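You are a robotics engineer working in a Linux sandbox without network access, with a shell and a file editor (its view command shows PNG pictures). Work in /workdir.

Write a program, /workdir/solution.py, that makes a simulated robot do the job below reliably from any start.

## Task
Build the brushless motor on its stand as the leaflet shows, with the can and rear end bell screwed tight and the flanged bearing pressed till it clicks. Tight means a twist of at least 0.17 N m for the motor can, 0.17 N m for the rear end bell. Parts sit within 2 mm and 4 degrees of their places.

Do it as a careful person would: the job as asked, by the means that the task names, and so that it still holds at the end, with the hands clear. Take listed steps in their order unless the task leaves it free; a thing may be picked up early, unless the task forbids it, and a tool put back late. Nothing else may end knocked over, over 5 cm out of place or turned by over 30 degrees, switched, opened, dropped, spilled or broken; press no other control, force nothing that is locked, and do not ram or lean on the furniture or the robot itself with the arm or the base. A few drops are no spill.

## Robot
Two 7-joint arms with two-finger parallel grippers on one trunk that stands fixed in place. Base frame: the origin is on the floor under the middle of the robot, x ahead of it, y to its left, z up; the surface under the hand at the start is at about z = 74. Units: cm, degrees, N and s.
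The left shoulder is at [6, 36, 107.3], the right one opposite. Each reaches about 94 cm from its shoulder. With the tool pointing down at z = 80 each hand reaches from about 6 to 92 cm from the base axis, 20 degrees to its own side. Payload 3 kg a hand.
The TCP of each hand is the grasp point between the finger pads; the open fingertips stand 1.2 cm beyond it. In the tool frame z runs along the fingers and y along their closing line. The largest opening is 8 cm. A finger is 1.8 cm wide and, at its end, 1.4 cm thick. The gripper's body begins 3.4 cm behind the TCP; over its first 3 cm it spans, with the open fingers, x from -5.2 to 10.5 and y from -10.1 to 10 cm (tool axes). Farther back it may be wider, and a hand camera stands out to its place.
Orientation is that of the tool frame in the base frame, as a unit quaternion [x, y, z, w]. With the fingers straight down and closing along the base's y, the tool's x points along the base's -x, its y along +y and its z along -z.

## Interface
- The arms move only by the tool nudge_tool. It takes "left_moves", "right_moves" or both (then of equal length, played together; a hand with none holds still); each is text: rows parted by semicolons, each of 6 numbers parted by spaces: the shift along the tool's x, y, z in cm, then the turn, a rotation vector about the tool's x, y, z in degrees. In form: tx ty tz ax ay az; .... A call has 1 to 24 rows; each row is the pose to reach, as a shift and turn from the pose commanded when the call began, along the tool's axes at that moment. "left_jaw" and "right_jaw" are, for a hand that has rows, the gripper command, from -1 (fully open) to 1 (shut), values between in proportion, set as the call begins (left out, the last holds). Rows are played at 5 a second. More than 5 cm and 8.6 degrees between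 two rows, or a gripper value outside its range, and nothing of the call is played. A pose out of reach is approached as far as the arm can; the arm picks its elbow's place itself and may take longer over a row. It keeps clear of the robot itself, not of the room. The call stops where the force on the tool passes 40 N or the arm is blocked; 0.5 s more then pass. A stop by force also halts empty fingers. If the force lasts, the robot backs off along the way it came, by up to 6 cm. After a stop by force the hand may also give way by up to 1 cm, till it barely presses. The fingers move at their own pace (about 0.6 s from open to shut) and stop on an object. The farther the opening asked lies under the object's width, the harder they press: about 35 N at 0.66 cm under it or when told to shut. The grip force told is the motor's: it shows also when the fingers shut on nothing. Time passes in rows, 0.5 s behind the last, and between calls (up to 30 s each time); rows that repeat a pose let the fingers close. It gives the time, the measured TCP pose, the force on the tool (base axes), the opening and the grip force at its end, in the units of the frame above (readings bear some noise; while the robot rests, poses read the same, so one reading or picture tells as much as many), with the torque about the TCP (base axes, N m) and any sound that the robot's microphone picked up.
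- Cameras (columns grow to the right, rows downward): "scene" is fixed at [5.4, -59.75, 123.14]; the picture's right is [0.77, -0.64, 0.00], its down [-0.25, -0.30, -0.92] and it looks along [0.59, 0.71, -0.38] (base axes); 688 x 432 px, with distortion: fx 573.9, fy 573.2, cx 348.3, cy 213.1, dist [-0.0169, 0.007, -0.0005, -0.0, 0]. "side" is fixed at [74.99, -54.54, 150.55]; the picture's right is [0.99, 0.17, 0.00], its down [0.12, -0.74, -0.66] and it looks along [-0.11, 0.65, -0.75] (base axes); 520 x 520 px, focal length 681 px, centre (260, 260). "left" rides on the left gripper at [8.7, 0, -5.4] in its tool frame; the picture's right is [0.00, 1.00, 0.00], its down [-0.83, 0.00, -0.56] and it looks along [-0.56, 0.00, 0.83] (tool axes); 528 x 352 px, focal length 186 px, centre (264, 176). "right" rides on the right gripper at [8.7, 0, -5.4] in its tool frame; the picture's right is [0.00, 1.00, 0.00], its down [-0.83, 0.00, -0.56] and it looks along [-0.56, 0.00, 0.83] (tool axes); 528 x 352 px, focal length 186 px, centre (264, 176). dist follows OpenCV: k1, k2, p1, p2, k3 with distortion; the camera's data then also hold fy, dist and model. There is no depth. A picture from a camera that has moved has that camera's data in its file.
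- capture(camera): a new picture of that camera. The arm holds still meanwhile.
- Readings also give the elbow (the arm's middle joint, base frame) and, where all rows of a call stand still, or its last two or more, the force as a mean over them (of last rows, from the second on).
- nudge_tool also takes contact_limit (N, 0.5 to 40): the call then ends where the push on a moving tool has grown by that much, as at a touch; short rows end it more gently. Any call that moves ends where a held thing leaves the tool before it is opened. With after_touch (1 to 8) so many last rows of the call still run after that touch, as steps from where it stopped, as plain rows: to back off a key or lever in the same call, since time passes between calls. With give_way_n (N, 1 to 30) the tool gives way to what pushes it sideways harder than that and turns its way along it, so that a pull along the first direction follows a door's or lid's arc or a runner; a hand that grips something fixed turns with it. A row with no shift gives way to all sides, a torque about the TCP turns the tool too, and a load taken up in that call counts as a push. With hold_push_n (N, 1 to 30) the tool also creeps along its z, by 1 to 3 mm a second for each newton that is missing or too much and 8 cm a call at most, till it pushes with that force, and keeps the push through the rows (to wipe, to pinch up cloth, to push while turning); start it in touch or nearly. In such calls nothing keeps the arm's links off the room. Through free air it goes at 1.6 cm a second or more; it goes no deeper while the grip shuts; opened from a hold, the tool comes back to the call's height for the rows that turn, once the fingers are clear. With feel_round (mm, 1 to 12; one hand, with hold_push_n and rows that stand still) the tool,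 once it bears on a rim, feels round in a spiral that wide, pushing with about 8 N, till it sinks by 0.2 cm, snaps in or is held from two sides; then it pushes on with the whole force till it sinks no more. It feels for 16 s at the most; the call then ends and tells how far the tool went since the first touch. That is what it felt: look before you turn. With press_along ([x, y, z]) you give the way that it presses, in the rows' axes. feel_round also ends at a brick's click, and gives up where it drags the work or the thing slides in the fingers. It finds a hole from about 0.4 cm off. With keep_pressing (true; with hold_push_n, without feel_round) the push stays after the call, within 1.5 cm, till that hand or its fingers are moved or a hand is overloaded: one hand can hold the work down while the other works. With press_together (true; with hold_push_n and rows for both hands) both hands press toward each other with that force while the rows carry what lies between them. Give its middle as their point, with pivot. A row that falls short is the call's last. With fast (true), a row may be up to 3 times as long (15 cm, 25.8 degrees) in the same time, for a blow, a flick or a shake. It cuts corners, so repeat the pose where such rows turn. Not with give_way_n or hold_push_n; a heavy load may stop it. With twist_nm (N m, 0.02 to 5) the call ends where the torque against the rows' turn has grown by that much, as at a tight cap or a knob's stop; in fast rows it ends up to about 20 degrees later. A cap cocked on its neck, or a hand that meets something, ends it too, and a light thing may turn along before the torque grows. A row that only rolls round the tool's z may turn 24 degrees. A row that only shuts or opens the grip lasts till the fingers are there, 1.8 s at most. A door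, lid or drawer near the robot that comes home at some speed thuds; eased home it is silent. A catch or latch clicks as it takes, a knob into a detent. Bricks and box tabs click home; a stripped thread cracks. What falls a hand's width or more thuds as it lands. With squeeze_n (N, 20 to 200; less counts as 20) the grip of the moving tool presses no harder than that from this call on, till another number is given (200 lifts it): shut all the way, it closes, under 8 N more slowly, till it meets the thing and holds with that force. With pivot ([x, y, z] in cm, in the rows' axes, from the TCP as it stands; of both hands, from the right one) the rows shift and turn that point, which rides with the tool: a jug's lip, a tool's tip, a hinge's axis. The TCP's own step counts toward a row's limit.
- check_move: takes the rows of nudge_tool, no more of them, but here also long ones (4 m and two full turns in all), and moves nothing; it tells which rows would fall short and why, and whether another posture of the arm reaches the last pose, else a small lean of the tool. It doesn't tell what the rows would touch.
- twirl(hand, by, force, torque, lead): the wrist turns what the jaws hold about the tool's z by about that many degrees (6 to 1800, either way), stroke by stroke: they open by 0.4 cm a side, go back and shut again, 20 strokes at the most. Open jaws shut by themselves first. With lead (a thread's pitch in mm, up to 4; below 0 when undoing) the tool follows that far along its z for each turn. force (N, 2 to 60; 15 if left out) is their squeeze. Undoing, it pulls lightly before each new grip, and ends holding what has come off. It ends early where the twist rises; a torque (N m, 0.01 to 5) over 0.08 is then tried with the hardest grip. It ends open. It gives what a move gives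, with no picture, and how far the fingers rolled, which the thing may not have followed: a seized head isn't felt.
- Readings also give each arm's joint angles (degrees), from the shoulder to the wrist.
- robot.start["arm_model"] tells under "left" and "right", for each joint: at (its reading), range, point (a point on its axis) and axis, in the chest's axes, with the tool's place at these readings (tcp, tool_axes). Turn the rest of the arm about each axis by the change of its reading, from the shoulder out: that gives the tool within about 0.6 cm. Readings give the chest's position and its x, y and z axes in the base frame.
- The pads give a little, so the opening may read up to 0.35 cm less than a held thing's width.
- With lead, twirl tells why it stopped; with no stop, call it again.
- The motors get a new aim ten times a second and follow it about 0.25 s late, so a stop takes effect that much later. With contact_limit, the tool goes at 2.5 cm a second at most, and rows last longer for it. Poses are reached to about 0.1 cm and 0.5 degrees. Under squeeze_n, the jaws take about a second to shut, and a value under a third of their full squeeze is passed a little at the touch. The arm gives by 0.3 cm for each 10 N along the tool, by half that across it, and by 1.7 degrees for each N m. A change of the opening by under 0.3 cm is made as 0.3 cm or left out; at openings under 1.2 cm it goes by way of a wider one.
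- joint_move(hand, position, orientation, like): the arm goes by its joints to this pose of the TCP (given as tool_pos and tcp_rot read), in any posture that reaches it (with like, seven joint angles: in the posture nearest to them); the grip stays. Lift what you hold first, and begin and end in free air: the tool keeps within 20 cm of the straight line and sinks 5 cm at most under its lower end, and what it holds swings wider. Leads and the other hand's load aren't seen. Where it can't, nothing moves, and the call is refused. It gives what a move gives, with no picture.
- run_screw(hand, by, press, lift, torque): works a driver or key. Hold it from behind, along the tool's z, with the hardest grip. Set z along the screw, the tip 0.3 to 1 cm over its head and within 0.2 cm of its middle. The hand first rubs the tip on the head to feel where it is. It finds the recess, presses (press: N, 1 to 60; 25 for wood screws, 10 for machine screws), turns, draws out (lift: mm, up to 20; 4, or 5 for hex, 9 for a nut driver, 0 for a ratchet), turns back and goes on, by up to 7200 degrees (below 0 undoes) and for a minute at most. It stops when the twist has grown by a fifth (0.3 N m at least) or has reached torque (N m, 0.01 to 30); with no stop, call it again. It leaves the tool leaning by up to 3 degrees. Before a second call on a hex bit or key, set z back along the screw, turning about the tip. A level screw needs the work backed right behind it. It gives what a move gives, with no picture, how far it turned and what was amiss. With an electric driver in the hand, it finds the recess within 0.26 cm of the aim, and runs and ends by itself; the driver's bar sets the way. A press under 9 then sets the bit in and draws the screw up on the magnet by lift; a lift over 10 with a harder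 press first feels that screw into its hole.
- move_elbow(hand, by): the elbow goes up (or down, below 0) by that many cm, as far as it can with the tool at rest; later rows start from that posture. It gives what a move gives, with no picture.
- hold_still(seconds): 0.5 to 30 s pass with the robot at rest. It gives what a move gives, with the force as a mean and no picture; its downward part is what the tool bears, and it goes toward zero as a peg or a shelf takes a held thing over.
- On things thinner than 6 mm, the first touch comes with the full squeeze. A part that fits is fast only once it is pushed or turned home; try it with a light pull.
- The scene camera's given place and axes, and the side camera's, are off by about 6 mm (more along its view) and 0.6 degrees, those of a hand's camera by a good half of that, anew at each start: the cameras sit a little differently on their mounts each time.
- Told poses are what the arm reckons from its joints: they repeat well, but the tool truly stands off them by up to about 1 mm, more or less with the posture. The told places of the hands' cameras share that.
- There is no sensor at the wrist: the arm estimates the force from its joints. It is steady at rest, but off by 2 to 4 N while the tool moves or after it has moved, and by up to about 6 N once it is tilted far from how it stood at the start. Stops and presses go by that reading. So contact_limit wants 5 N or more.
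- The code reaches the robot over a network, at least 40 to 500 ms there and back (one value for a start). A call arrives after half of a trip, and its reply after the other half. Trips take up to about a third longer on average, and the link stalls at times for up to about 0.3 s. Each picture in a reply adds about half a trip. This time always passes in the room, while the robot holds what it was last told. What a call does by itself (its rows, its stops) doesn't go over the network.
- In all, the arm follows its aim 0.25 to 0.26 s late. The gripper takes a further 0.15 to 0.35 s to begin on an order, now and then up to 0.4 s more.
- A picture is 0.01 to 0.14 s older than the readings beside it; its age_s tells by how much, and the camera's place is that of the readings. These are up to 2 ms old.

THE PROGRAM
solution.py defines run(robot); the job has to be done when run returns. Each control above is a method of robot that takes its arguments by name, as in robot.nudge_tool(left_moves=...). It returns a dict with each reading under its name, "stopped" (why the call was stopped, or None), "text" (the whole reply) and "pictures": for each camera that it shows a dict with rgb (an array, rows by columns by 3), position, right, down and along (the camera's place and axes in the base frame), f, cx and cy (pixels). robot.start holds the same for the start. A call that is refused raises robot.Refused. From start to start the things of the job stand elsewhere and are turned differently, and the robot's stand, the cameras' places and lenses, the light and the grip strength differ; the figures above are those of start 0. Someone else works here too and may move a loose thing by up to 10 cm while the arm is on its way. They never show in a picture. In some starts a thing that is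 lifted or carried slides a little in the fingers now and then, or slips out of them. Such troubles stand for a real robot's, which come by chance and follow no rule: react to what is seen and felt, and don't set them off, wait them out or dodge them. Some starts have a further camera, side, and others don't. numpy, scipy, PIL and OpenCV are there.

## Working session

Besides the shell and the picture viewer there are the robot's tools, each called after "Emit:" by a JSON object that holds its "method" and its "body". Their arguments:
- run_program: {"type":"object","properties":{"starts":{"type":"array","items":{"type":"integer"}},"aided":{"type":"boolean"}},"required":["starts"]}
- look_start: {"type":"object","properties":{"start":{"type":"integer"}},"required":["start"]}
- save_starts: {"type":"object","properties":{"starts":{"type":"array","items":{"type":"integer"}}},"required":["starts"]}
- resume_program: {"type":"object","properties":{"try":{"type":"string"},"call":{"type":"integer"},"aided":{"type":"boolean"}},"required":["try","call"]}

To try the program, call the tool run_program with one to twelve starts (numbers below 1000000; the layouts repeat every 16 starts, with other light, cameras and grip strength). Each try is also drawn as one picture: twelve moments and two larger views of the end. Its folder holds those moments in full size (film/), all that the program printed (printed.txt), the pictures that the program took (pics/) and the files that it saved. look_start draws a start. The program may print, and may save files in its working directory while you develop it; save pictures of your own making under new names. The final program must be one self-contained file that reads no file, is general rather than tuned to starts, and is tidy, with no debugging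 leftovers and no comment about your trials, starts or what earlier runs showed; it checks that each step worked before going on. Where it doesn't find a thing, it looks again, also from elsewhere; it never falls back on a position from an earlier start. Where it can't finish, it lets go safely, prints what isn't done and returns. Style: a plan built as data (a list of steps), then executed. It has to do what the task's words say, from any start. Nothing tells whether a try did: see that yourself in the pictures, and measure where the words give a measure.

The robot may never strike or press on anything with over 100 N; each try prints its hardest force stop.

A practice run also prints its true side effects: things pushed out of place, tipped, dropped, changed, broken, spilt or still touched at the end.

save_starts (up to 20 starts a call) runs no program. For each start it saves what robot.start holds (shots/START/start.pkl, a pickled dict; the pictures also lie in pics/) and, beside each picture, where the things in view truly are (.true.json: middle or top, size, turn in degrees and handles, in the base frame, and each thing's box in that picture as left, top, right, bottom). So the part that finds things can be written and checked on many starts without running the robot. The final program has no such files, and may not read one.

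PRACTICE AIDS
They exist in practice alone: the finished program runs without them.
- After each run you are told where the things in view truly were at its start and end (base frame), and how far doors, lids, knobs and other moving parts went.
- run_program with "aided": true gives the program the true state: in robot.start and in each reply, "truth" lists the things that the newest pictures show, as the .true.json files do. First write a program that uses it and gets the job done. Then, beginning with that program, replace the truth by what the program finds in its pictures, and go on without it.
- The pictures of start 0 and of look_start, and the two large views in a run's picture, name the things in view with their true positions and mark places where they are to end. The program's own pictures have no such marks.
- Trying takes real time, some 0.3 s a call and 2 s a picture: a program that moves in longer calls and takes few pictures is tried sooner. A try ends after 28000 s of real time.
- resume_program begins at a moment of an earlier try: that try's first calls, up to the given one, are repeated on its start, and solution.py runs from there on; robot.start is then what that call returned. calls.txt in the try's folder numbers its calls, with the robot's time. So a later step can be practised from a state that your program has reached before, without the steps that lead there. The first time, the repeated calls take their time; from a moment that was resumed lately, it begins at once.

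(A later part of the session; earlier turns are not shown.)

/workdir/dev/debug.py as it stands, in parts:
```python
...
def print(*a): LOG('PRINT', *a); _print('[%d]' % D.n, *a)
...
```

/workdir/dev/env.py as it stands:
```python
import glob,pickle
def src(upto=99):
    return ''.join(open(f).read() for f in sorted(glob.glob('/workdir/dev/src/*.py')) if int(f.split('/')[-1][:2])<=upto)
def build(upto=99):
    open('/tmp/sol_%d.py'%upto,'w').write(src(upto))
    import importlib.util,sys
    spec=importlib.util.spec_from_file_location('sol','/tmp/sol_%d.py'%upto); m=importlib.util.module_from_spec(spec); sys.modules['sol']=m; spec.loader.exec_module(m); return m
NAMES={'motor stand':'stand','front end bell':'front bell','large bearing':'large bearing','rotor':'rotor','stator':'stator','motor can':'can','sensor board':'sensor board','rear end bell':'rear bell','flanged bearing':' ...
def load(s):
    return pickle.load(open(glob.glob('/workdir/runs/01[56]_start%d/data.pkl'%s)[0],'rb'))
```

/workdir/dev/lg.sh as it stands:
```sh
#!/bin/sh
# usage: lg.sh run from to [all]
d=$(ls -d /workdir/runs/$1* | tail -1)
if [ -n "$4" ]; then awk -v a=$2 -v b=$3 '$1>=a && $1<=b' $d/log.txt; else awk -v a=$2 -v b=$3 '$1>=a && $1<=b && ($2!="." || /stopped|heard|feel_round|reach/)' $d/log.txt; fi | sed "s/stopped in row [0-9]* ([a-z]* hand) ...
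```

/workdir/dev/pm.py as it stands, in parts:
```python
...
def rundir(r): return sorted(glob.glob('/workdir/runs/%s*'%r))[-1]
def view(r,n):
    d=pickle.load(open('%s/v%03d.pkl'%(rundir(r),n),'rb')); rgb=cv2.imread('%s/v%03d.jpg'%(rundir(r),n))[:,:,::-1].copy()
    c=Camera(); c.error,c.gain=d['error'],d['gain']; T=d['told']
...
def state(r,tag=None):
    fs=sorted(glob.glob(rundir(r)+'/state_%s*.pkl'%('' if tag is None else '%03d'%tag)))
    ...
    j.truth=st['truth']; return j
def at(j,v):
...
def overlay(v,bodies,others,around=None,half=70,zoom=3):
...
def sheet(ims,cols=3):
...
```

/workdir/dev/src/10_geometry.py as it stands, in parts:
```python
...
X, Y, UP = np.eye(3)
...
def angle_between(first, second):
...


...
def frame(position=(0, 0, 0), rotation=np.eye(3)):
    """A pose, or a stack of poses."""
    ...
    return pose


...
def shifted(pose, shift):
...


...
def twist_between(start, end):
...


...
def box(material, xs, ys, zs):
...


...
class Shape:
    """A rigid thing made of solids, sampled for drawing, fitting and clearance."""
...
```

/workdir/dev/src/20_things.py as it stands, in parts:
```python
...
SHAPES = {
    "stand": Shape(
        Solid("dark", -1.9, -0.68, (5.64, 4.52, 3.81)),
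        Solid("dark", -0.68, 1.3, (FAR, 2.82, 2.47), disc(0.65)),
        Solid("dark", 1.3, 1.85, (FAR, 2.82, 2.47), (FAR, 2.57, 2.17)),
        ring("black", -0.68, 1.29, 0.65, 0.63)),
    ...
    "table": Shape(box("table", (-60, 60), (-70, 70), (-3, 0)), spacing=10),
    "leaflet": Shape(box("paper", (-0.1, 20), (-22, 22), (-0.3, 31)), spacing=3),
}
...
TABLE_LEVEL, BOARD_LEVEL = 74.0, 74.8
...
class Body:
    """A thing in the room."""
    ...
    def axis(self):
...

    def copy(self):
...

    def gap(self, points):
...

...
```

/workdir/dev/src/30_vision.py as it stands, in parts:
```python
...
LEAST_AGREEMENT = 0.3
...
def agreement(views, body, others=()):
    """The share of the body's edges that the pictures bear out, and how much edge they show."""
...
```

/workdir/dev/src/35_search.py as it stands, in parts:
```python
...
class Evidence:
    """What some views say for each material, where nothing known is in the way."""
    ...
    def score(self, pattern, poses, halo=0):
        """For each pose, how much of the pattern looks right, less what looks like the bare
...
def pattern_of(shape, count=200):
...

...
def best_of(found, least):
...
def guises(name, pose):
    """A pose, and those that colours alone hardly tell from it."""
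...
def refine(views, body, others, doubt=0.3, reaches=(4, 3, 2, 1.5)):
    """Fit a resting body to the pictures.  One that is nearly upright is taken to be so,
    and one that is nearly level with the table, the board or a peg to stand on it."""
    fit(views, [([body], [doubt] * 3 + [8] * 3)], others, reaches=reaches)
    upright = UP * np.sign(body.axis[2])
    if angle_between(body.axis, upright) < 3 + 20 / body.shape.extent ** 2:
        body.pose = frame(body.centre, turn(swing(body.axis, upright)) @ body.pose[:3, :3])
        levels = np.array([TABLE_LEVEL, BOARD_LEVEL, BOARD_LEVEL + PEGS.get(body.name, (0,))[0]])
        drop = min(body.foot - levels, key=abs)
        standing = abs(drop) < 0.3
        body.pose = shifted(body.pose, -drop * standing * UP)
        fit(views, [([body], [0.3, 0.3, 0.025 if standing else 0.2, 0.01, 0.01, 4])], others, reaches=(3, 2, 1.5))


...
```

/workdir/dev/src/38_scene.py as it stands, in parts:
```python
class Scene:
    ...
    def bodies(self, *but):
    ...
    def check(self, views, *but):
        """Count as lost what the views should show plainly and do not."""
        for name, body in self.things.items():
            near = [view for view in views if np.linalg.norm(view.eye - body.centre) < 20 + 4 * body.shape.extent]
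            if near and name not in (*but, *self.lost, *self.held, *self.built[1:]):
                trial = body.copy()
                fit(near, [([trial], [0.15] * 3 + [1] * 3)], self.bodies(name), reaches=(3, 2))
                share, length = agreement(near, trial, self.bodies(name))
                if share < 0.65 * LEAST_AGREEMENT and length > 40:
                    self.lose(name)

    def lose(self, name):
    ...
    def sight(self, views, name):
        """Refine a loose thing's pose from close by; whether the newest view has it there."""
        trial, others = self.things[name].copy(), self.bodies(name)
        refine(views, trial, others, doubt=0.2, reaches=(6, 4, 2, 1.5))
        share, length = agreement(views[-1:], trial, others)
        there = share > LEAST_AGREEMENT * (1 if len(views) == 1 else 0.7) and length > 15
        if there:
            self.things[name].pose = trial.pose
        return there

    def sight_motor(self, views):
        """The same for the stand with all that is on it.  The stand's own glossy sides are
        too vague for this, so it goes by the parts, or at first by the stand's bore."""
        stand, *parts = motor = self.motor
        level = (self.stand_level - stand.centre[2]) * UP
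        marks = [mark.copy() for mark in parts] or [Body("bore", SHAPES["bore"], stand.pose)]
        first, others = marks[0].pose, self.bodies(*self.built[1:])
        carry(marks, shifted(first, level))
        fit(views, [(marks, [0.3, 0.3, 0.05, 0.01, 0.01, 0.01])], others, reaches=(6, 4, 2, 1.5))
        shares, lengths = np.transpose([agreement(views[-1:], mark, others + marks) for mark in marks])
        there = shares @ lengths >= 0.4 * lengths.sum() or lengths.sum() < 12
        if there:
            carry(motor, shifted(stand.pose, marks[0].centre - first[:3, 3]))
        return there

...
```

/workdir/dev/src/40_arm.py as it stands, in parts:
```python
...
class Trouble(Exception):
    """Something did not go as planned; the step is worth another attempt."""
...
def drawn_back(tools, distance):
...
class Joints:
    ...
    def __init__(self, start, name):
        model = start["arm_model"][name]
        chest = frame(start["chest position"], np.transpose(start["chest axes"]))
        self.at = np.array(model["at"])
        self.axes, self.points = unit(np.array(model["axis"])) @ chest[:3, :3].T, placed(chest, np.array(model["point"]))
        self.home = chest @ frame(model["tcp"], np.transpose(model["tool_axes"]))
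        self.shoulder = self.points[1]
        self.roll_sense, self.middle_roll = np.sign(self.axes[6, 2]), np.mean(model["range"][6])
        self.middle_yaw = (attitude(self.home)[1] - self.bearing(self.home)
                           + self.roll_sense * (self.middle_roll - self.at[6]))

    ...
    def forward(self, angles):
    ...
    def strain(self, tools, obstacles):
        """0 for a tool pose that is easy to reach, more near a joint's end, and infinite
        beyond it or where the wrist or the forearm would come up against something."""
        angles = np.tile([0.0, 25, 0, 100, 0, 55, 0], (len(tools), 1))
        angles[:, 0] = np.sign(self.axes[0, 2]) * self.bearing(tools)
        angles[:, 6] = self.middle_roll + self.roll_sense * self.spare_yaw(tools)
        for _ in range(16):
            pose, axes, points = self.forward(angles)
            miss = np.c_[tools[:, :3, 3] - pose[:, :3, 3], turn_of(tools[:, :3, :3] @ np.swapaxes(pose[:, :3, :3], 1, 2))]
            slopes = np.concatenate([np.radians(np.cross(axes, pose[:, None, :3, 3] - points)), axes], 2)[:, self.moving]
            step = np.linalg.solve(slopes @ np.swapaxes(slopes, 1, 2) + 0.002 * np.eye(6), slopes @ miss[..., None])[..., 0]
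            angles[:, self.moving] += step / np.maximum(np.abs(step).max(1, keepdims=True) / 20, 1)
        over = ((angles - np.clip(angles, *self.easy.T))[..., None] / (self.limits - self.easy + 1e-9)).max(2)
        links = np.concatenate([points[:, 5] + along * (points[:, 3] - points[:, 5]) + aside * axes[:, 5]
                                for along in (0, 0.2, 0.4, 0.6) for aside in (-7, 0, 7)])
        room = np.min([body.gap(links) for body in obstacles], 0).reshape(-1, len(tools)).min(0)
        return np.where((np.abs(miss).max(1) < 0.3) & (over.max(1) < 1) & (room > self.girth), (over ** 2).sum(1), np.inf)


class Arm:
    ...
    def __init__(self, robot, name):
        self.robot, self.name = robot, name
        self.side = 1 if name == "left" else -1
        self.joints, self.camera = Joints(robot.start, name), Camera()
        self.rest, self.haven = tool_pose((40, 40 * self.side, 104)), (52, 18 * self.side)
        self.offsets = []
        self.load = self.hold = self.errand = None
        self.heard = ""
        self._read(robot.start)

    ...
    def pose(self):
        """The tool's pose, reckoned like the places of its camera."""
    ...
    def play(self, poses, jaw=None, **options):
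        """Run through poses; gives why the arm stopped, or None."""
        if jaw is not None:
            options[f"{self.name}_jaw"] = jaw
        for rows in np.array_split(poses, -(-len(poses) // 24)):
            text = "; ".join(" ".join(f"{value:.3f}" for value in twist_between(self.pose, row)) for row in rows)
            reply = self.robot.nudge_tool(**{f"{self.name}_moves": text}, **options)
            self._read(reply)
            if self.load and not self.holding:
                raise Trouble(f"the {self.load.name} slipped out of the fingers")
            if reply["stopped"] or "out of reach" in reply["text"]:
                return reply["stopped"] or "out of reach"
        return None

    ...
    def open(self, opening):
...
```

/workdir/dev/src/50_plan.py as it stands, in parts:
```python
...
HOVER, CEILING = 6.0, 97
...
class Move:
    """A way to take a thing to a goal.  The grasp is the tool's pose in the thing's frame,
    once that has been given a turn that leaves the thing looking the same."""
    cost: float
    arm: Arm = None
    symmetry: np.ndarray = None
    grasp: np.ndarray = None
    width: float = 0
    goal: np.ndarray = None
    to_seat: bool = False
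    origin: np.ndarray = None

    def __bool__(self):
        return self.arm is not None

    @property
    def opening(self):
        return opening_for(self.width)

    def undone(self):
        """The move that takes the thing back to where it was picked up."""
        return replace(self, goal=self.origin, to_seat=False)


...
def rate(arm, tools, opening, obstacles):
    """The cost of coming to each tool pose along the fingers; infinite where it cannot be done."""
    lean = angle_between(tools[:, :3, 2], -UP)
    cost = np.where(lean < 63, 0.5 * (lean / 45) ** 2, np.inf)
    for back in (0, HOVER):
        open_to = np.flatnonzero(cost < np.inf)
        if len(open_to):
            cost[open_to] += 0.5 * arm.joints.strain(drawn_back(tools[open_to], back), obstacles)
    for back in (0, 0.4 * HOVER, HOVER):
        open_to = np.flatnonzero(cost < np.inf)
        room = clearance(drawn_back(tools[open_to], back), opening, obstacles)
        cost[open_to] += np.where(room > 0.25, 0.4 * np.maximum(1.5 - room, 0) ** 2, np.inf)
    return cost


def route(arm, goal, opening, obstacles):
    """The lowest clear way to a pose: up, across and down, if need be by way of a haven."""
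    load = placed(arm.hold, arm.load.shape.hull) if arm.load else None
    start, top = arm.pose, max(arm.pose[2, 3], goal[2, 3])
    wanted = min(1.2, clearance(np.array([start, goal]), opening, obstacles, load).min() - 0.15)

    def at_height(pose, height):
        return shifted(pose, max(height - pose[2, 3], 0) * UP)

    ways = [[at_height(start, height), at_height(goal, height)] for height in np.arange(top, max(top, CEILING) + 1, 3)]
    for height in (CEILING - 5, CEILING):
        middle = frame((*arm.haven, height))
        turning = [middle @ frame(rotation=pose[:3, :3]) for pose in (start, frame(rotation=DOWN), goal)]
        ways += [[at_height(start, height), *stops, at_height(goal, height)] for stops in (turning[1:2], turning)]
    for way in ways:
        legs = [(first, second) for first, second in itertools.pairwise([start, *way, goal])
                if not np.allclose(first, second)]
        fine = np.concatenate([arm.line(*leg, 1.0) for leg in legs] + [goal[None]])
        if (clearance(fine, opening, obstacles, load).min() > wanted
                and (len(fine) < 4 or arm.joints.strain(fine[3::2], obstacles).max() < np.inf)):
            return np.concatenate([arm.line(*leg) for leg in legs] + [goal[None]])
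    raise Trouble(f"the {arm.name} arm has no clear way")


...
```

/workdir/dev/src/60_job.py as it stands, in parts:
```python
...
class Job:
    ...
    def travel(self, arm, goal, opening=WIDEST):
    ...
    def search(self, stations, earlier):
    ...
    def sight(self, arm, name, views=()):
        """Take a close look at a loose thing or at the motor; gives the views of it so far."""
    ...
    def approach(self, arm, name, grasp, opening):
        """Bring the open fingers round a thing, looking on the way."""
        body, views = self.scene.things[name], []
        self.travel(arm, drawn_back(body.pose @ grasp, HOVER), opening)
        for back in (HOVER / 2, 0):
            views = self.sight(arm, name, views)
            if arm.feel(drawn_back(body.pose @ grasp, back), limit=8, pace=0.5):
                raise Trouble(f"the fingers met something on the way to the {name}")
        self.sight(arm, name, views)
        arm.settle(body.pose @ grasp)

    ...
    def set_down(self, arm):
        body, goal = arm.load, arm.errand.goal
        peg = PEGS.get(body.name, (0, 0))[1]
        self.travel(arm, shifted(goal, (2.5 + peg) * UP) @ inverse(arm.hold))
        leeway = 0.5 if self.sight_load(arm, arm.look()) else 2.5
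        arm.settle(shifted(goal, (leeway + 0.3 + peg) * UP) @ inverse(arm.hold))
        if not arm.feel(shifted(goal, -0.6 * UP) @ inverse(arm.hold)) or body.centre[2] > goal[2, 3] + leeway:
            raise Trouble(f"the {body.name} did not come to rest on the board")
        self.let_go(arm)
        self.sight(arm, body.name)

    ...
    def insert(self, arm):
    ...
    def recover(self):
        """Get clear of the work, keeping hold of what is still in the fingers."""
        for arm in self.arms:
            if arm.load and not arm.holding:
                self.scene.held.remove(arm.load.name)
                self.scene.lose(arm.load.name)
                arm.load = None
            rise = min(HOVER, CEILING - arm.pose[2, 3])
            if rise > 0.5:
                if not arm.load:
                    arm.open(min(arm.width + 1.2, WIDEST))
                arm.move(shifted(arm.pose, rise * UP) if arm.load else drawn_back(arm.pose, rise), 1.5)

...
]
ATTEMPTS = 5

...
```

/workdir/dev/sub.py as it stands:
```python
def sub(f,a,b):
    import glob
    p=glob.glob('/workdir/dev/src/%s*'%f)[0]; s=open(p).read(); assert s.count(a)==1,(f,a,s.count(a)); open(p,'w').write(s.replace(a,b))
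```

View /workdir/v/a.png

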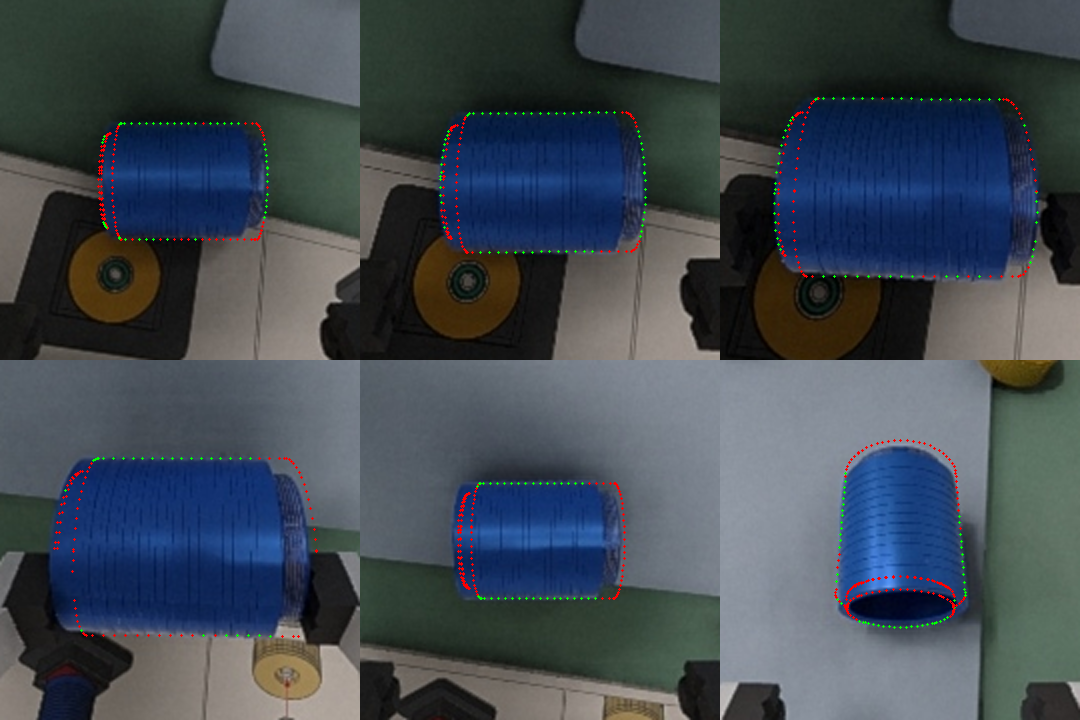

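```bash
cd /workdir/dev; grep -E "^(11[0-9]|120) " ../runs/028_start2/log.txt | sed -E "s/'//g; s/ f \[[^]]*\] mz [-0-9.]*//" | cut -c1-260 | tail -9; echo; W=150 sh lg.sh 028_start8 36 58 all
```

```text
114   . r rows 6 {contact_limit: 8} [86.24, -5.14, 77.06] w 6.8 t 276.1 J [16, 76, 8, 49, 9, 29, -33] 
115 sight True can est [88.05 -3.5  76.4 ] tilt 90.6 ERR [ 0.05 -0.1  -0.1 ] true tilt 90 [0.85/97]
116   . r rows 2 {} [86.2, -5.16, 76.93] w 6.8 t 278.4 J [15, 77, 9, 48, 10, 30, -35] 
117   . r rows 1 {squeeze_n: 35, right_jaw: 1} [86.2, -5.17, 76.91] w 4.95 t 280.3 J [15, 77, 9, 48, 10, 30, -35] 
118   . r rows 4 {} [86.15, -5.15, 78.88] w 4.95 t 282.1 J [15, 74, 9, 51, 10, 30, -34] 
119   . r rows 13 {} [67.14, 13.47, 89.16] w 4.95 t 286.8 J [56, 47, -20, 88, 5, 22, 24] 
120   . r rows 12 {} [54.69, 25.64, 88.29] w 4.95 t 289.1 J [80, 54, -34, 81, 2, 35, 60] right hand out of reach, approached as far as the arm can: row 7 (row 7: the arm would meet the other arm; short by 1.3 cm and 0.0 degrees)
120 PRINT Trouble: the right arm did not get where it was going
120 ===== recover cpu 53

36 . l rows 14 {} [55.25, -4.41, 85.32] f [-0.5, 0.8, -0.6] mz -0.09 w 3.95  
37 motor True stand est [55.39 -4.14 76.74] tilt 0.0 ERR [-0.01 0.06 0.04] tt 0 [0.37/72]
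37 load front bell est [55.59 -4.18 83.48] tilt 1.5 ERR [-0.01 0.02 0.08] tt 2 hold [-0.65 0.02 1.76] [0.75/264]
38 . l rows 7 {cl: 6} [55.07, -4.42, 82.18] f [-1.0, 0.8, -0.7] mz -0.08 w 3.95  
39 motor True stand est [55.37 -4.14 76.74] tilt 0.0 ERR [-0.03 0.06 0.04] tt 0 [0.32/90]
39 load front bell est [55.42 -4.15 80.43] tilt 0.0 ERR [0.02 0.05 0.23] tt 1 hold [-0.62 0. 1.68] [0.75/265]
40 . l rows 2 {cl: 6} [54.97, -4.39, 81.49] f [-1.2, 1.1, -0.9] mz -0.09 w 3.95  
41 . l rows 6 {cl: 6} [54.99, -4.41, 81.24] f [-1.4, 1.1, 0.5] mz -0.13 w 3.95  TOUCH; 
42 . l rows 2 {} [54.95, -4.36, 82.07] f [-1.2, 0.3, -0.6] mz -0.11 w 3.95  
43 . l rows 5 {} [54.99, -4.43, 85.2] f [-0.4, 0.7, -0.9] mz -0.03 w 3.95  
44 motor True stand est [55.37 -4.14 76.74] tilt 0.0 ERR [-0.03 0.06 0.04] tt 0 [0.41/70]
44 load front bell est [55.34 -4.15 83.38] tilt 0.2 ERR [0.04 0.05 0.18] tt 1 hold [-0.65 0. 1.75] [0.78/265]
45 . l rows 6 {cl: 6} [55.08, -4.36, 82.15] f [-0.6, 0.4, -0.5] mz -0.1 w 3.95  
46 motor False stand est [55.37 -4.14 76.74] tilt 0.0 ERR [-0.03 0.06 0.04] tt 0 [0.32/93]
46 LOST stand
46 PRINT Trouble: the stand is not where it was
46 ===== recover cpu 35
47 . l rows 6 {} [55.13, -4.42, 88.21] f [-0.7, 0.5, -1.4] mz -0.09 w 3.95  
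47 ===== put_in front bell cpu 35
48 . l rows 15 {} [59.18, 2.55, 92.0] f [-0.8, 0.2, 0.0] mz 0.04 w 3.95  
49 . l rows 14 {} [62.73, 9.14, 91.89] f [-0.8, -0.1, -0.4] mz -0.06 w 3.95  
51 . l rows 16 {} [69.84, 12.06, 92.06] f [0.7, 0.8, 0.3] mz -0.01 w 3.95  
53 . l rows 13 {} [69.81, 7.91, 92.05] f [-1.0, 1.0, 0.5] mz 0.06 w 3.95  
54 . l rows 12 {} [69.74, 5.03, 91.95] f [-0.7, 1.5, 0.6] mz 0.04 w 3.95  
56 . l rows 23 {} [69.76, 5.07, 99.94] f [-1.0, 0.5, 0.7] mz 0.08 w 3.23  heard: thud | the held thing left the tool; the commanded pose is now the me
56 PRINT Trouble: the front bell slipped out of the fingers
56 ===== recover cpu 36
56 LOST front bell
56 ===== put_in front bell cpu 36
56 PRINT Trouble: the left arm has no clear way
56 ===== recover cpu 36
56 ===== put_in front bell cpu 36
56 PRINT Trouble: the left arm has no clear way
56 ===== recover cpu 36
56 ===== put_in front bell cpu 36
56 PRINT Trouble: the left arm has no clear way
56 ===== recover cpu 36
56 ===== give_up cpu 36
57 . l rows 20 {left_jaw: -1.0} [39.95, 39.93, 103.93] f [-0.1, 0.7, 0.9] mz -0.04 w 7.98  
58 . joint_move [40.01, 39.99, 103.98] [-3, -35, -4, 157, -3, 58, -5] None
58 PRINT Not done: set the front end bell in the stand; put in the large bearing; put in the rotor; lower the stator over it; put on the motor can; sc
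```

```bash
cd /workdir/dev; W=150 sh lg.sh 028_start15 140 182 all | grep -v "rows 2 {}" | grep -v =====;  W=150 sh lg.sh 028_start14 160 163
```

```text
140 . l rows 1 {left_jaw: -0.45} [59.38, -1.68, 83.83] f [-2.1, -1.9, -0.3] mz 0.07 w 5.82  
141 . l rows 5 {} [59.34, -1.65, 89.78] f [0.6, -1.4, -1.0] mz -0.11 w 5.82  
142 motor True rotor est [59.48 -1.68 81.61] tilt 0.0 ERR [ 0.08 -0.08 0.01] tt 0 [0.64/108, 0.70/155, 0.00/0, 0.53/75]
142 SEATED True stator est [59.48 -1.68 82.01] tilt 0.0 ERR [ 0.08 -0.08 0.01] tt 0 [0.68/162] [59.4, -1.6, 82.0]
142 PICK can left pitch 60 lean 33 to [72.33 5.79 77.91] False
143 . l rows 18 {left_jaw: -0.7} [68.64, -4.05, 82.79] f [-0.5, 1.9, -1.4] mz 0.07 w 6.83  
144 sight True can est [71.08 0.37 77.22] tilt 89.4 ERR [ 0.18 0.07 -0.08] tt 90 [0.74/167]
145 . l rows 7 {cl: 8} [69.31, -2.22, 80.16] f [-2.2, -1.2, -1.7] mz 0.15 w 6.83  
146 sight True can est [71.08 0.38 77.24] tilt 89.5 ERR [ 0.18 0.08 -0.06] tt 90 [0.55/202]
147 . l rows 6 {cl: 8} [69.86, -0.68, 77.85] f [-1.0, 0.8, -1.8] mz 0.11 w 6.83  
148 sight True can est [71.04 0.33 77.25] tilt 89.6 ERR [ 0.14 0.03 -0.05] tt 90 [0.38/237]
152 . l rows 1 {squeeze_n: 35, left_jaw: 1} [69.79, -0.87, 77.57] f [-1.4, 0.1, -0.7] mz 0.08 w 4.94  
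153 . l rows 4 {} [69.72, -0.86, 79.52] f [-1.4, -0.6, -2.6] mz 0.01 w 4.94  
154 . l rows 22 {} [72.31, 6.19, 82.03] f [-0.5, -3.9, -1.1] mz -0.04 w 4.94  
155 load can est [72.4 5.72 80.77] tilt 3.4 ERR [ 0.1 -0.28 0.37] tt 0 hold [-0.84 -0.01 1.04] [0.46/188]
156 . l rows 4 {} [72.17, 6.2, 79.95] f [1.4, -3.0, -2.4] mz -0.17 w 4.94  
158 . l rows 6 {cl: 6} [72.26, 6.21, 79.69] f [1.8, -2.4, -0.2] mz -0.24 w 4.94  TOUCH; 
158 PRINT Trouble: the can did not come to rest on the board
159 . l rows 6 {} [72.25, 6.22, 85.66] f [-0.9, -3.1, -2.2] mz -0.14 w 4.94  
160 . l rows 5 {} [72.23, 6.13, 81.71] f [-0.4, -3.0, -1.6] mz -0.09 w 4.94  
161 load can est [72.32 5.75 80.46] tilt 0.4 ERR [ 0.12 -0.25 0.36] tt 4 hold [-0.83 -0.02 1.01] [0.47/187]
162 . l rows 3 {} [72.26, 6.18, 79.91] f [-0.7, -4.9, -1.4] mz -0.06 w 4.94  
165 . l rows 6 {cl: 6} [72.18, 6.25, 79.7] f [0.6, -2.8, -2.2] mz -0.09 w 4.94  TOUCH; 
165 PRINT Trouble: the can did not come to rest on the board
166 . l rows 6 {} [72.17, 6.18, 85.68] f [-0.8, -3.5, -0.7] mz -0.12 w 4.94  
167 . l rows 5 {} [72.25, 6.18, 81.64] f [0.6, -4.5, -0.9] mz -0.09 w 4.94  
168 load can est [72.32 5.81 80.4 ] tilt 0.2 ERR [ 0.12 -0.29 0.4 ] tt 4 hold [-0.81 0. 0.99] [0.47/187]
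169 . l rows 3 {} [72.24, 6.18, 79.89] f [0.6, -3.7, -2.2] mz -0.06 w 4.94  
172 . l rows 6 {cl: 6} [72.23, 6.16, 79.71] f [0.7, -1.9, -0.6] mz -0.04 w 4.94  TOUCH; 
172 PRINT Trouble: the can did not come to rest on the board
173 . l rows 6 {} [72.24, 6.18, 85.72] f [-0.4, -3.8, -3.1] mz -0.25 w 4.94  
174 . l rows 5 {} [72.24, 6.07, 81.62] f [0.7, -2.3, -1.6] mz -0.03 w 4.94  
175 load can est [72.34 5.96 79.78] tilt 3.0 ERR [ 0.14 -0.04 -0.22] tt 4 hold [-1.43 -0. 1.15] [0.58/187]
176 . l rows 3 {} [72.27, 6.07, 80.48] f [-0.9, -3.2, -1.1] mz 0.07 w 4.94  
179 . l rows 6 {cl: 6} [72.23, 5.97, 79.57] f [-0.3, -3.9, -0.7] mz 0.05 w 4.94  TOUCH; 
180 . l rows 1 {left_jaw: -0.7} [72.23, 5.97, 79.57] f [-0.7, -3.9, -0.6] mz 0.04 w 6.83  
181 . l rows 5 {} [73.08, 11.18, 82.56] f [0.2, -2.5, -0.5] mz -0.23 w 6.83  
182 sight True can est [72.25 5.66 77.54] tilt 0.0 ERR [ 0.05 -0.14 -0.36] tt 0 [0.65/144]
182 PICK can left pitch 0 lean 0 to [59.48 -1.68 82.86] True
161 motor True stator est [52.72 15.84 81.76] tilt 5.1 ERR [-0.08 -0.16 -0.24] tt 0 [0.26/107, 0.16/142, 0.00/0, 0.83/45, 0.60/153]
161 load can est [52.89 16.62 93.53] tilt 0.7 ERR [-0.11 0.02 -0.07] tt 0 hold [-0.1 0.02 2.1 ] [0.96/162]
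163 motor False stator est [52.72 15.84 81.76] tilt 5.1 ERR [-0.08 -0.16 -0.24] tt 0 [0.27/108, 0.19/143, 0.00/0, 0.00/0, 0.56/121]
163 LOST stand
163 PRINT Trouble: the stand is not where it was
163 ===== recover cpu 62
```

```bash
cd /workdir/dev; W=150 sh lg.sh 028_start13 196 262 | grep -v "recover"; python - <<'E'
from pm import *
j=state('028_start2',120)
for a,ang in zip(j.arms,([-3,-35,-4,157,-3,58,-5],[80,54,-34,81,2,35,60])):
    p,ax,pts=a.joints.forward(np.array([ang],float)); print(p[0,:3,3],pts[0,[3,5,6]].round(1).tolist(),ax[0,5])
E
```

```text
200 . l rows 4 {} [76.0, -0.78, 78.36] f [0.4, -0.7, -1.8] mz -0.11 w 3.2  the held thing left the tool; the commanded pose is now the measured one
200 PRINT Trouble: the sensor board slipped out of the fingers
200 LOST sensor board
202 ===== put_in sensor board cpu 69
218 seek: lost set()
218 PICK sensor board left pitch 15 lean 15 to [58.23 31.44 85.88] True
224 sight True sensor board est [75.88 -0.55 75.93] tilt 0.0 ERR [-0.22 0.15 0.03] tt 0 [0.72/385]
226 sight True sensor board est [75.89 -0.57 75.9 ] tilt 0.0 ERR [-0.21 0.13 -0. ] tt 0 [0.77/385]
228 sight True sensor board est [75.92 -0.62 75.85] tilt 0.0 ERR [-0.18 0.08 -0.05] tt 0 [0.66/372]
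234 motor True can est [58.14 31.52 82.04] tilt 0.0 ERR [-0.16 0.12 -0.06] tt 0 [0.24/66, 0.80/15, 0.00/0, 0.40/62, 0.25/4, 0.64/214]
234 load sensor board est [58.23 31.21 90.56] tilt 1.1 ERR [-0.07 -0.09 -0.04] tt 2 hold [0.18 0.01 1.02] [0.61/347]
236 motor True can est [58.15 31.48 81.99] tilt 0.0 ERR [-0.15 0.08 -0.11] tt 0 [0.19/74, 0.72/15, 0.00/0, 0.31/43, 0.00/0, 0.62/214]
236 load sensor board est [58.24 31.39 87.83] tilt 0.5 ERR [-0.06 -0.11 -0.17] tt 1 hold [ 0.1 -0.01 1.09] [0.63/351]
238 . l rows 9 {cl: 6} [58.19, 31.57, 86.58] f [1.5, 0.7, -2.4] mz 0.02 w 3.83  TOUCH; 
241 motor True can est [58.13 31.51 82.01] tilt 0.0 ERR [-0.17 0.11 -0.09] tt 0 [0.24/95, 0.76/14, 0.00/0, 0.81/37, 0.00/0, 0.53/156]
241 SEATED False sensor board est [58.13 31.57 85.41] tilt 5.6 ERR [-0.07 -0.13 -0.19] tt 6 [0.68/341] [58.2, 31.7, 85.6]
241 PRINT Trouble: the sensor board does not sit right
243 ===== put_in sensor board cpu 80
243 PICK sensor board left pitch 0 lean 6 to [58.13 31.51 85.91] True
245 sight True sensor board est [58.1 31.66 85.54] tilt 0.0 ERR [-0.1 -0.04 -0.06] tt 6 [0.59/364]
247 sight True sensor board est [58.11 31.67 85.55] tilt 0.0 ERR [-0.09 -0.03 -0.05] tt 6 [0.53/372]
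249 sight True sensor board est [58.12 31.79 85.68] tilt 0.0 ERR [-0.08 0.09 0.08] tt 6 [0.47/361]
257 motor True can est [58.16 31.49 82.02] tilt 0.0 ERR [-0.14 0.09 -0.08] tt 0 [0.34/89, 0.62/14, 0.00/0, 0.49/59, 0.01/9, 0.61/181]
257 load sensor board est [58.16 31.18 90.44] tilt 8.6 ERR [-0.14 -0.22 -0.36] tt 6 hold [-0.45 -0.01 1.25] [0.73/409]
259 motor True can est [58.17 31.47 82.01] tilt 0.0 ERR [-0.13 0.07 -0.09] tt 0 [0.43/64, 0.70/16, 0.00/0, 0.47/15, 0.25/8, 0.60/148]
259 load sensor board est [58.18 31.63 87.94] tilt 0.5 ERR [-0.12 -0.07 -0.26] tt 2 hold [-0.33 0.01 1.14] [0.75/401]
261 . l rows 8 {cl: 6} [58.24, 31.43, 86.41] f [0.2, -1.5, -0.8] mz 0.03 w 3.86  TOUCH; 
[ 40.09  40.31 103.83] [[-5.4, 36.0, 137.9], [31.3, 39.5, 124.5], [40.1, 40.3, 113.8]] [-0.08  1.    0.  ]
[54.9  25.41 88.28] [[15.7, -7.7, 120.4], [40.9, 17.7, 104.1], [50.0, 25.4, 97.0]] [-0.76  0.49 -0.43]
```

```bash
cd /workdir/dev; python - <<'E'
from pm import *
r='028_start15'; j=state(r)
ims=[]
for n in (144,148,155,175,182,184):
    try: v=view(r,n)
    except Exception: continue
    at(j,v); b=j.scene.things['can']
    if n in (155,175):
        b.pose=frame(np.array(v.d['truth']['can']['centre'])+(0.1,0,0),b.pose[:3,:3])
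    else: refine([v],b,j.scene.bodies())
    print(n,b.centre,v.d['truth']['can']['centre'],agreement([v],b,j.scene.bodies()))
    ims.append(overlay(v,[b],j.scene.bodies(),half=90,zoom=2))
sheet(ims,3)
E
```

```text
144 [71.1   0.44 77.21] [70.9, 0.3, 77.3] (np.float64(0.5398631167129074), np.float64(168.94543213244174))
148 [70.96  0.28 77.34] [70.9, 0.3, 77.3] (np.float64(0.3606586218484982), np.float64(226.4153054219916))
155 [72.4  6.  80.4] [72.3, 6.0, 80.4] (np.float64(0.35241077891605427), np.float64(183.0))
175 [72.3  6.  80. ] [72.2, 6.0, 80.0] (np.float64(0.18778696494866498), np.float64(202.0))
182 [72.23  5.61 77.47] [72.2, 5.8, 77.9] (np.float64(0.6082724065782152), np.float64(140.52866476069062))
```

View /workdir/v/a.png

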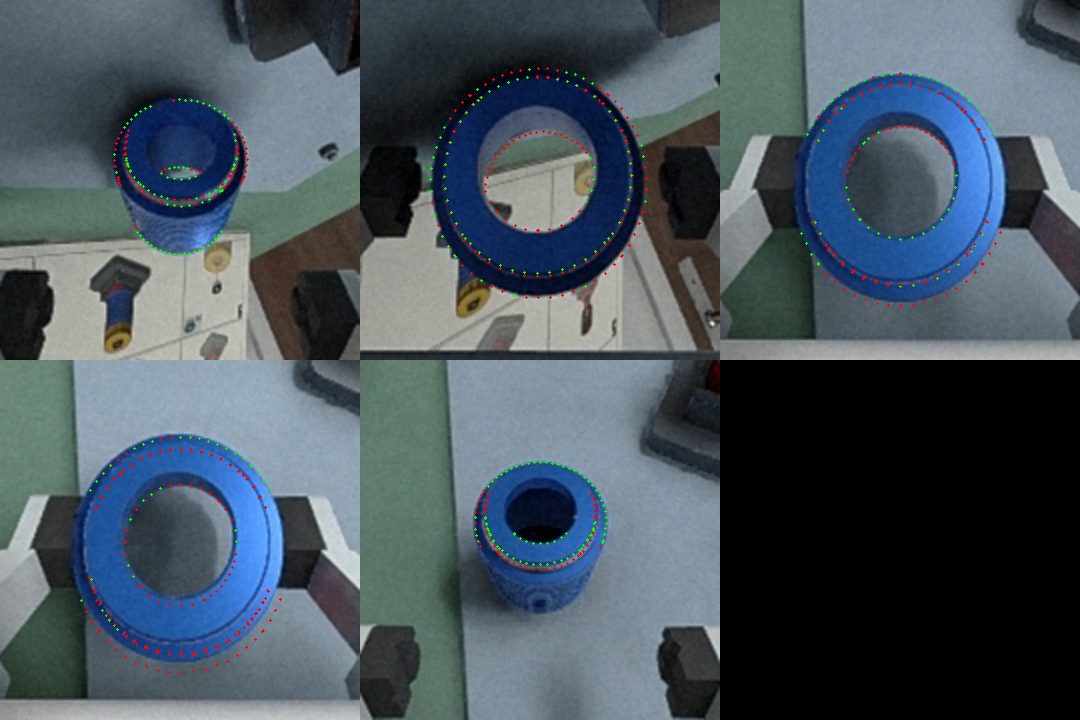

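```bash
cd /workdir/dev; cat > rel.py <<'E'
"""relative error of load vs landmark at the last look before inserting"""
import sys,glob,re,collections
import numpy as np
T=collections.defaultdict(list)
for pat in sys.argv[1:]:
  for d in sorted(glob.glob('/workdir/runs/%s*'%pat)):
    L=open(d+'/log.txt').read().splitlines(); seen=set()
    for i,l in enumerate(L):
        if ' load ' in l and ' motor True' in L[i-1] and 'ERR' in l and 'ERR' in L[i-1] and ' motor' not in L[i+2]:
            n=re.search(r'load (.*) est',l)[1]
            if n in seen: continue
            seen.add(n); e=[np.array(re.search(r'ERR \[(.*?)\]',x)[1].split(),float) for x in (l,L[i-1])]
            T[n].append((np.linalg.norm((e[0]-e[1])[:2]),e[0][2],e[1][2]))
for n,v in T.items():
    v=np.array(v); print('%-16s'%n,'lateral',' '.join('%2.0f'%(100*x) for x in v[:,0]),'| load z %.2f±%.2f mark z %.2f±%.2f'%(v[:,1].mean(),v[:,1].std(),v[:,2].mean(),v[:,2].std()))
E
python rel.py 024 025 028; for r in ../runs/028*; do grep -E "twist_nm|===== screw" $r/log.txt | awk '/=====/{printf " | "} /twist_nm/{if(match($0,/stopped in row [0-9]+/)) printf "%s ", substr($0,RSTART+15,RLENGTH-15); else printf "F "} END{print ""}'; done
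```

```text
front bell       lateral  4 15 12  3  7  3  8  5  6 11  9  8  9 14  6  2  6  5 14 | load z 0.06±0.08 mark z 0.01±0.02
large bearing    lateral 15 23 13 19 22 19 29  7 11 10 13 16 14 15  5  2 18 24 | load z -0.04±0.06 mark z 0.07±0.04
rotor            lateral  4  6  1  6 12  5  4  9  3  7 10  4  7  4  1  2  6  5 | load z 0.06±0.06 mark z 0.11±0.03
stator           lateral 12  9  8 14  7 10 17  8 10  5  9 10  3 12  7 10  4  2 | load z 0.07±0.38 mark z 0.02±0.03
can              lateral  2  5  4  3 10  6  2 28  5  6 15  5  4  7  8 | load z 0.02±0.18 mark z -0.01±0.03
sensor board     lateral 12 12  7  9  5 13 10 21 14 13  3 14 | load z -0.06±0.06 mark z -0.10±0.02
rear bell        lateral  7 10  4 16  9 11 13  3 12  5  2 13 | load z 0.01±0.07 mark z -0.09±0.05
flanged bearing  lateral 26 18 10 22 15 20 16 19 16  8 20 11 | load z -0.09±0.06 mark z 0.01±0.05

 | F F F 9 F F 4  | F F F 17 F 19 
 | F F F 23 F 15  | F F F F F 15 
 | F F F F F 15  | F F F F F 16 
 | F F F F F 15  | F F F F F 6 7 
 | F 18 F F F 20  | F F F F F 16 

 | 9 8 F F 14 F F 2  | F F 6 5 F F 23 

 | F F F F F 15  | F F F F F 15 
```

```bash
cd /workdir/dev; python - <<'E'
from sub import sub
# the other arm
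sub('20','''    "leaflet": Shape(''','''    "resting arm": Shape(box("other", (-28, 28), (-15, 15), (0, 50)), spacing=10),
    "leaflet": Shape(''')
sub('40','''        self.shoulder = self.points[1]
''','''        self.shoulder = self.points[1]
        self.other_arm = Body("resting arm", SHAPES["resting arm"], frame((18, -41 * np.sign(self.shoulder[1]), 100)))
''')
sub('40','''for aside in (-7, 0, 7)])
        room = np.min([body.gap(links) for body in obstacles], 0)''','''for aside in (-7, 0, 7)] + [drawn_back(tools, 16)[:, :3, 3]])
        room = np.min([body.gap(links) for body in (*obstacles, self.other_arm)], 0)''')
# tabu
sub('40','''        self.offsets = []
''','''        self.offsets, self.aim, self.mishaps = [], self.rest, []
''')
sub('40','''        if jaw is not None:
''','''        self.aim = poses[-1]
        if jaw is not None:
''')
sub('50','''    for back in (0, HOVER):
        open_to''','''    for mishap in arm.mishaps:
        apart = np.linalg.norm(tools[:, :3, 3] - mishap[:3, 3], axis=1) / 10
        askew = np.linalg.norm(tools[:, :3, :3] - mishap[:3, :3], axis=(1, 2))
        cost += 1.5 * np.exp(-apart ** 2 - askew ** 2)
    for back in (0, HOVER):
        open_to''')
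sub('50','''    """The cost of coming to each tool pose along the fingers; infinite where it cannot be done."""''','''    """The cost of coming to each tool pose along the fingers: higher where
    something went wrong before, and infinite where it cannot be done."""''')
sub('50','''    raise Trouble(f"the {arm.name} arm has no clear way")''','''    arm.aim = goal
    raise Trouble(f"the {arm.name} arm has no clear way")''')
sub('50','start, top = arm.pose, max(arm.pose[2, 3], goal[2, 3])','start, top = arm.pose, min(max(arm.pose[2, 3], goal[2, 3]), CEILING)')
sub('50','np.arange(top, max(top, CEILING) + 1, 3)','np.arange(top, CEILING + 1, 3)')
sub('50','''    origin: np.ndarray = None
''','''    origin: np.ndarray = None
    troubled: bool = False
''')
sub('60','''            if arm.load and not arm.holding:
                self.scene.held.remove(arm.load.name)
                self.scene.lose(arm.load.name)
                arm.load = None
''','''            arm.mishaps.append(arm.aim)
            if arm.load and not arm.holding:
                arm.load.pose = shifted(arm.load.pose, (BOARD_LEVEL - arm.load.foot) * UP)
                self.scene.held.remove(arm.load.name)
                self.scene.lose(arm.load.name)
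                arm.load = None
            elif arm.load:
                arm.errand = arm.errand.undone() if arm.errand.troubled else replace(arm.errand, troubled=True)
''')
sub('60','''        """Get clear of the work, keeping hold of what is still in the fingers."""''','''        """Get clear of the work.  What is still in the fingers gets one more go, and is then put back."""''')
sub('60','leeway = 0.5 if','leeway = 1.0 if')
sub('60','(leeway + 0.3 + peg)','(leeway + peg)')
# guises
sub('38','''        trial, others = self.things[name].copy(), self.bodies(name)
        refine(views, trial, others, doubt=0.2, reaches=(6, 4, 2, 1.5))
        share, length = agreement(views[-1:], trial, others)
        there = share > LEAST_AGREEMENT * (1 if len(views) == 1 else 0.7) and length > 15
        if there:
            self.things[name].pose = trial.pose
        return there
''','''        body, others, found = self.things[name], self.bodies(name), []
        for guise in guises(name, body.pose) if len(views) == 1 else [body.pose]:
            trial = Body(name, body.shape, guise)
            refine(views, trial, others, doubt=0.2, reaches=(6, 4, 2, 1.5))
            share, length = agreement(views[-1:], trial, others)
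            found.append((share * (length > 15) - 0.12 * bool(found) - 0.08 * (trial.axis[2] < body.axis[2] - 1), trial.pose))
        pose = best_of(found, LEAST_AGREEMENT * (1 if len(views) == 1 else 0.7))
        if pose is not None:
            body.pose = pose
        return pose is not None
''')
sub('60','''        body, views = self.scene.things[name], []
        self.travel(arm, drawn_back(body.pose @ grasp, HOVER), opening)
        for back in (HOVER / 2, 0):
            views = self.sight(arm, name, views)
''','''        body, views = self.scene.things[name], []
        expected = body.pose
        self.travel(arm, drawn_back(expected @ grasp, HOVER), opening)
        for back in (HOVER / 2, 0):
            views = self.sight(arm, name, views)
            if np.linalg.norm(twist_between(expected, body.pose)[3:]) > 25:
                raise Trouble(f"the {name} lies otherwise than it seemed to")
''')
sub('38','there = shares @ lengths >= 0.4 * lengths.sum()','there = shares @ lengths >= (0.35 if parts else 0.22) * lengths.sum()')
sub('38','''                if share < 0.65 * LEAST_AGREEMENT and length > 40:
''','''                if (share < 0.65 * LEAST_AGREEMENT and length > 40
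                        and Evidence(near).score(pattern_of(body.shape), body.pose[None])[0] < 0):
''')
sub('35','''    if angle_between(body.axis, upright) < 3 + 20 / body.shape.extent ** 2:
''','''    if angle_between(body.axis, upright) < (15 if body.name == "stand" else 3 + 20 / body.shape.extent ** 2):
''')
sub('35','standing = abs(drop) < 0.3','standing = abs(drop) < 0.4')
sub('60','ATTEMPTS = 5','ATTEMPTS = 8')
E
python - <<'E'
import sys; sys.path.insert(0,'/workdir/dev')
from pm import *
import re
# guise test on recorded first views
for r in ['028_start0','028_start15','028_start10','028_start13']:
    j=state(r); L=open(rundir(r)+'/log.txt').read().splitlines(); out=[]
    for i,l in enumerate(L):
        if ' PICK ' in l:
            m=next((x for x in L[i:i+12] if ' sight ' in x),None)
            if not m: continue
            n=int(m.split()[0]); name=re.search(r'sight \w+ (.*) est',m)[1]
            if name in ('stator','large bearing'): continue
            v=view(r,n); at(j,v); b=j.scene.things[name]; sh=[]
            for g in guises(name,b.pose):
                t=Body(name,b.shape,g); refine([v],t,j.scene.bodies(name),doubt=0.2,reaches=(6,4,2,1.5)); sh.append('%2.0f'%(100*agreement([v],t,j.scene.bodies(name))[0]))
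            out.append('%s %s'%(name,'/'.join(sh)))
    print(r,' | '.join(out[:8]))
E
```

```text
028_start0 front bell 77/71/64/77/44/48/56/50 | rotor 81/41 | can 45/61 | can 63/87 | can 68/87 | can 67/79 | can 65/88 | can 67/84
028_start15 front bell 90/84/66/75/58/37/21/43 | front bell 89/74/67/72/56/50/27/42 | rotor 76/44 | can 57/54 | can 51/48 | sensor board 65/59 | rear bell 90/95 | flanged bearing 49/45
028_start10 front bell 90/75/67/75/59/45/29/37 | rotor 79/42 | can 61/46 | can 65/40 | can 72/42 | sensor board 72/60 | rear bell 100/100 | flanged bearing 63/59
028_start13 front bell 80/74/68/71/79/50/67/36 | rotor 76/46 | can 59/62 | can 40/65 | sensor board 56/38 | sensor board 54/71 | sensor board 60/63 | rear bell 94/95
```

```bash
cd /workdir/dev; cat > t15.py <<'E'
from pm import *
import re
rs=[os.path.basename(d) for p in ('023','024','025','028') for d in sorted(glob.glob('/workdir/runs/%s*'%p))]
for r in rs:
    j=state(r); L=open(rundir(r)+'/log.txt').read().splitlines(); out=[]
    for i,l in enumerate(L):
        if ' PICK can' in l and len(out)<3:
            ms=[x for x in L[i:i+9] if ' sight ' in x][:2]
            if not ms: continue
            vs=[view(r,int(m.split()[0])) for m in ms]; at(j,vs[0]); b=j.scene.things['can']; O=j.scene.bodies('can'); s=''
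            for k in (1,2):
                res=[]
                for g in guises('can',b.pose):
                    best=None
                    for dz in (0,-0.5,0.5):
                        t=Body('can',b.shape,g@frame(dz*UP)); refine(vs[:k],t,O,doubt=0.2,reaches=(6,4,2,1.5)); sh,ln=agreement(vs[:k],t,O)
                        if best is None or sh>best[0]: best=(sh,ln)
                    res.append(best)
                s+=' %2.0f/%2.0f(%3.0f/%3.0f)'%(100*res[0][0],100*res[1][0],res[0][1],res[1][1])
            out.append(('U' if b.axis[2]>.9 else 'L')+s)
    print(r[:11].ljust(11),' | '.join(out),flush=True)
E
python t15.py
```

```text
023_start1  L 64/56(178/ 92) 55/46(392/200) | L 64/60(175/ 90) 56/48(381/200) | L 69/67(174/ 91) 57/47(383/201)
024_start3  L 74/74(171/ 89) 66/58(378/194) | U 73/74(155/ 77) 77/57(341/150)
024_start4  L 70/44(185/ 88) 69/44(383/195) | L 49/45(169/ 90) 47/36(366/196) | U 57/69(150/ 68) 66/65(335/144)
024_start6  L 80/59(209/ 81) 73/52(371/201) | L 61/68(169/ 91) 58/55(373/194) | U 70/76(173/ 88) 69/68(348/146)
024_start7  L 64/65(173/ 91) 53/47(376/192) | U 56/69(157/ 82) 60/65(347/171)
025_start0  L 69/63(134/160) 57/56(271/295) | L 55/64(175/ 97) 51/49(387/201)
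025_start11 L 93/70(202/115) 89/66(370/222)
025_start12 L 66/70(171/ 89) 60/58(381/198) | U 76/68(162/ 56) 83/62(351/126)
025_start2  
025_start5  L 64/58(134/158) 63/61(282/291) | L 66/56(190/152) 59/57(342/297) | U 68/78(156/ 66) 71/63(341/187)
028_start0  L 57/62(148/149) 62/61(282/304) | L 63/89(175/121) 63/80(369/249) | L 70/87(197/117) 63/78(356/244)
028_start10 L 66/61(144/148) 65/64(284/286) | L 65/63(192/154) 61/52(335/301) | U 73/55(148/ 61) 78/46(339/173)
028_start12 L 73/74(170/ 90) 61/52(387/199) | U 77/76(167/ 54) 82/65(343/143)
028_start13 L 59/66(175/ 88) 51/49(380/185) | U 43/66(159/ 79) 51/64(342/177)
028_start14 L 63/71(167/ 90) 56/50(369/193) | U 72/75(154/ 69) 77/67(337/154)
028_start15 L 57/61(169/ 88) 49/44(364/192) | U 51/54(154/ 70) 59/45(343/179)
028_start2  L 92/58( 90/175) 78/50(191/380)
028_start5  L 63/58(141/151) 65/61(278/288) | L 68/55(190/152) 63/54(356/300) | U 66/71(155/ 66) 72/59(345/140)
028_start8  
028_start9  L 97/63( 77/160) 85/59(178/313) | L 52/54(182/ 93) 45/43(397/202) | U 60/78(154/ 62) 62/66(320/183)
```

```bash
cd /workdir/dev; grep -A3 "PICK can" ../runs/028_start{5,10,13}/log.txt | grep sight | cut -c1-45; python - <<'E'
from pm import *
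import re
ims=[]
for r,k,flip in (('028_start0',0,1),('028_start5',0,0),('028_start10',0,0),('028_start13',0,0),('028_start13',1,0),('028_start9',0,0)):
    j=state(r); L=open(rundir(r)+'/log.txt').read().splitlines()
    i=[i for i,l in enumerate(L) if ' PICK can' in l][k]; m=[x for x in L[i:i+9] if ' sight ' in x][1]
    v=view(r,int(m.split()[0])); at(j,v); b=j.scene.things['can']; b.pose=guises('can',b.pose)[flip]; O=j.scene.bodies('can')
    refine([v],b,O,doubt=0.2,reaches=(6,4,2,1.5)); ims.append(overlay(v,[b],O,half=66,zoom=3))
sheet(ims,3)
E
```

```text
../runs/028_start5/log.txt-111 sight True can
../runs/028_start5/log.txt-129 sight True can
../runs/028_start5/log.txt-147 sight True can
../runs/028_start10/log.txt-117 sight True ca
../runs/028_start10/log.txt-134 sight True ca
../runs/028_start10/log.txt-153 sight True ca
../runs/028_start13/log.txt-102 sight True ca
../runs/028_start13/log.txt-121 sight True ca
```

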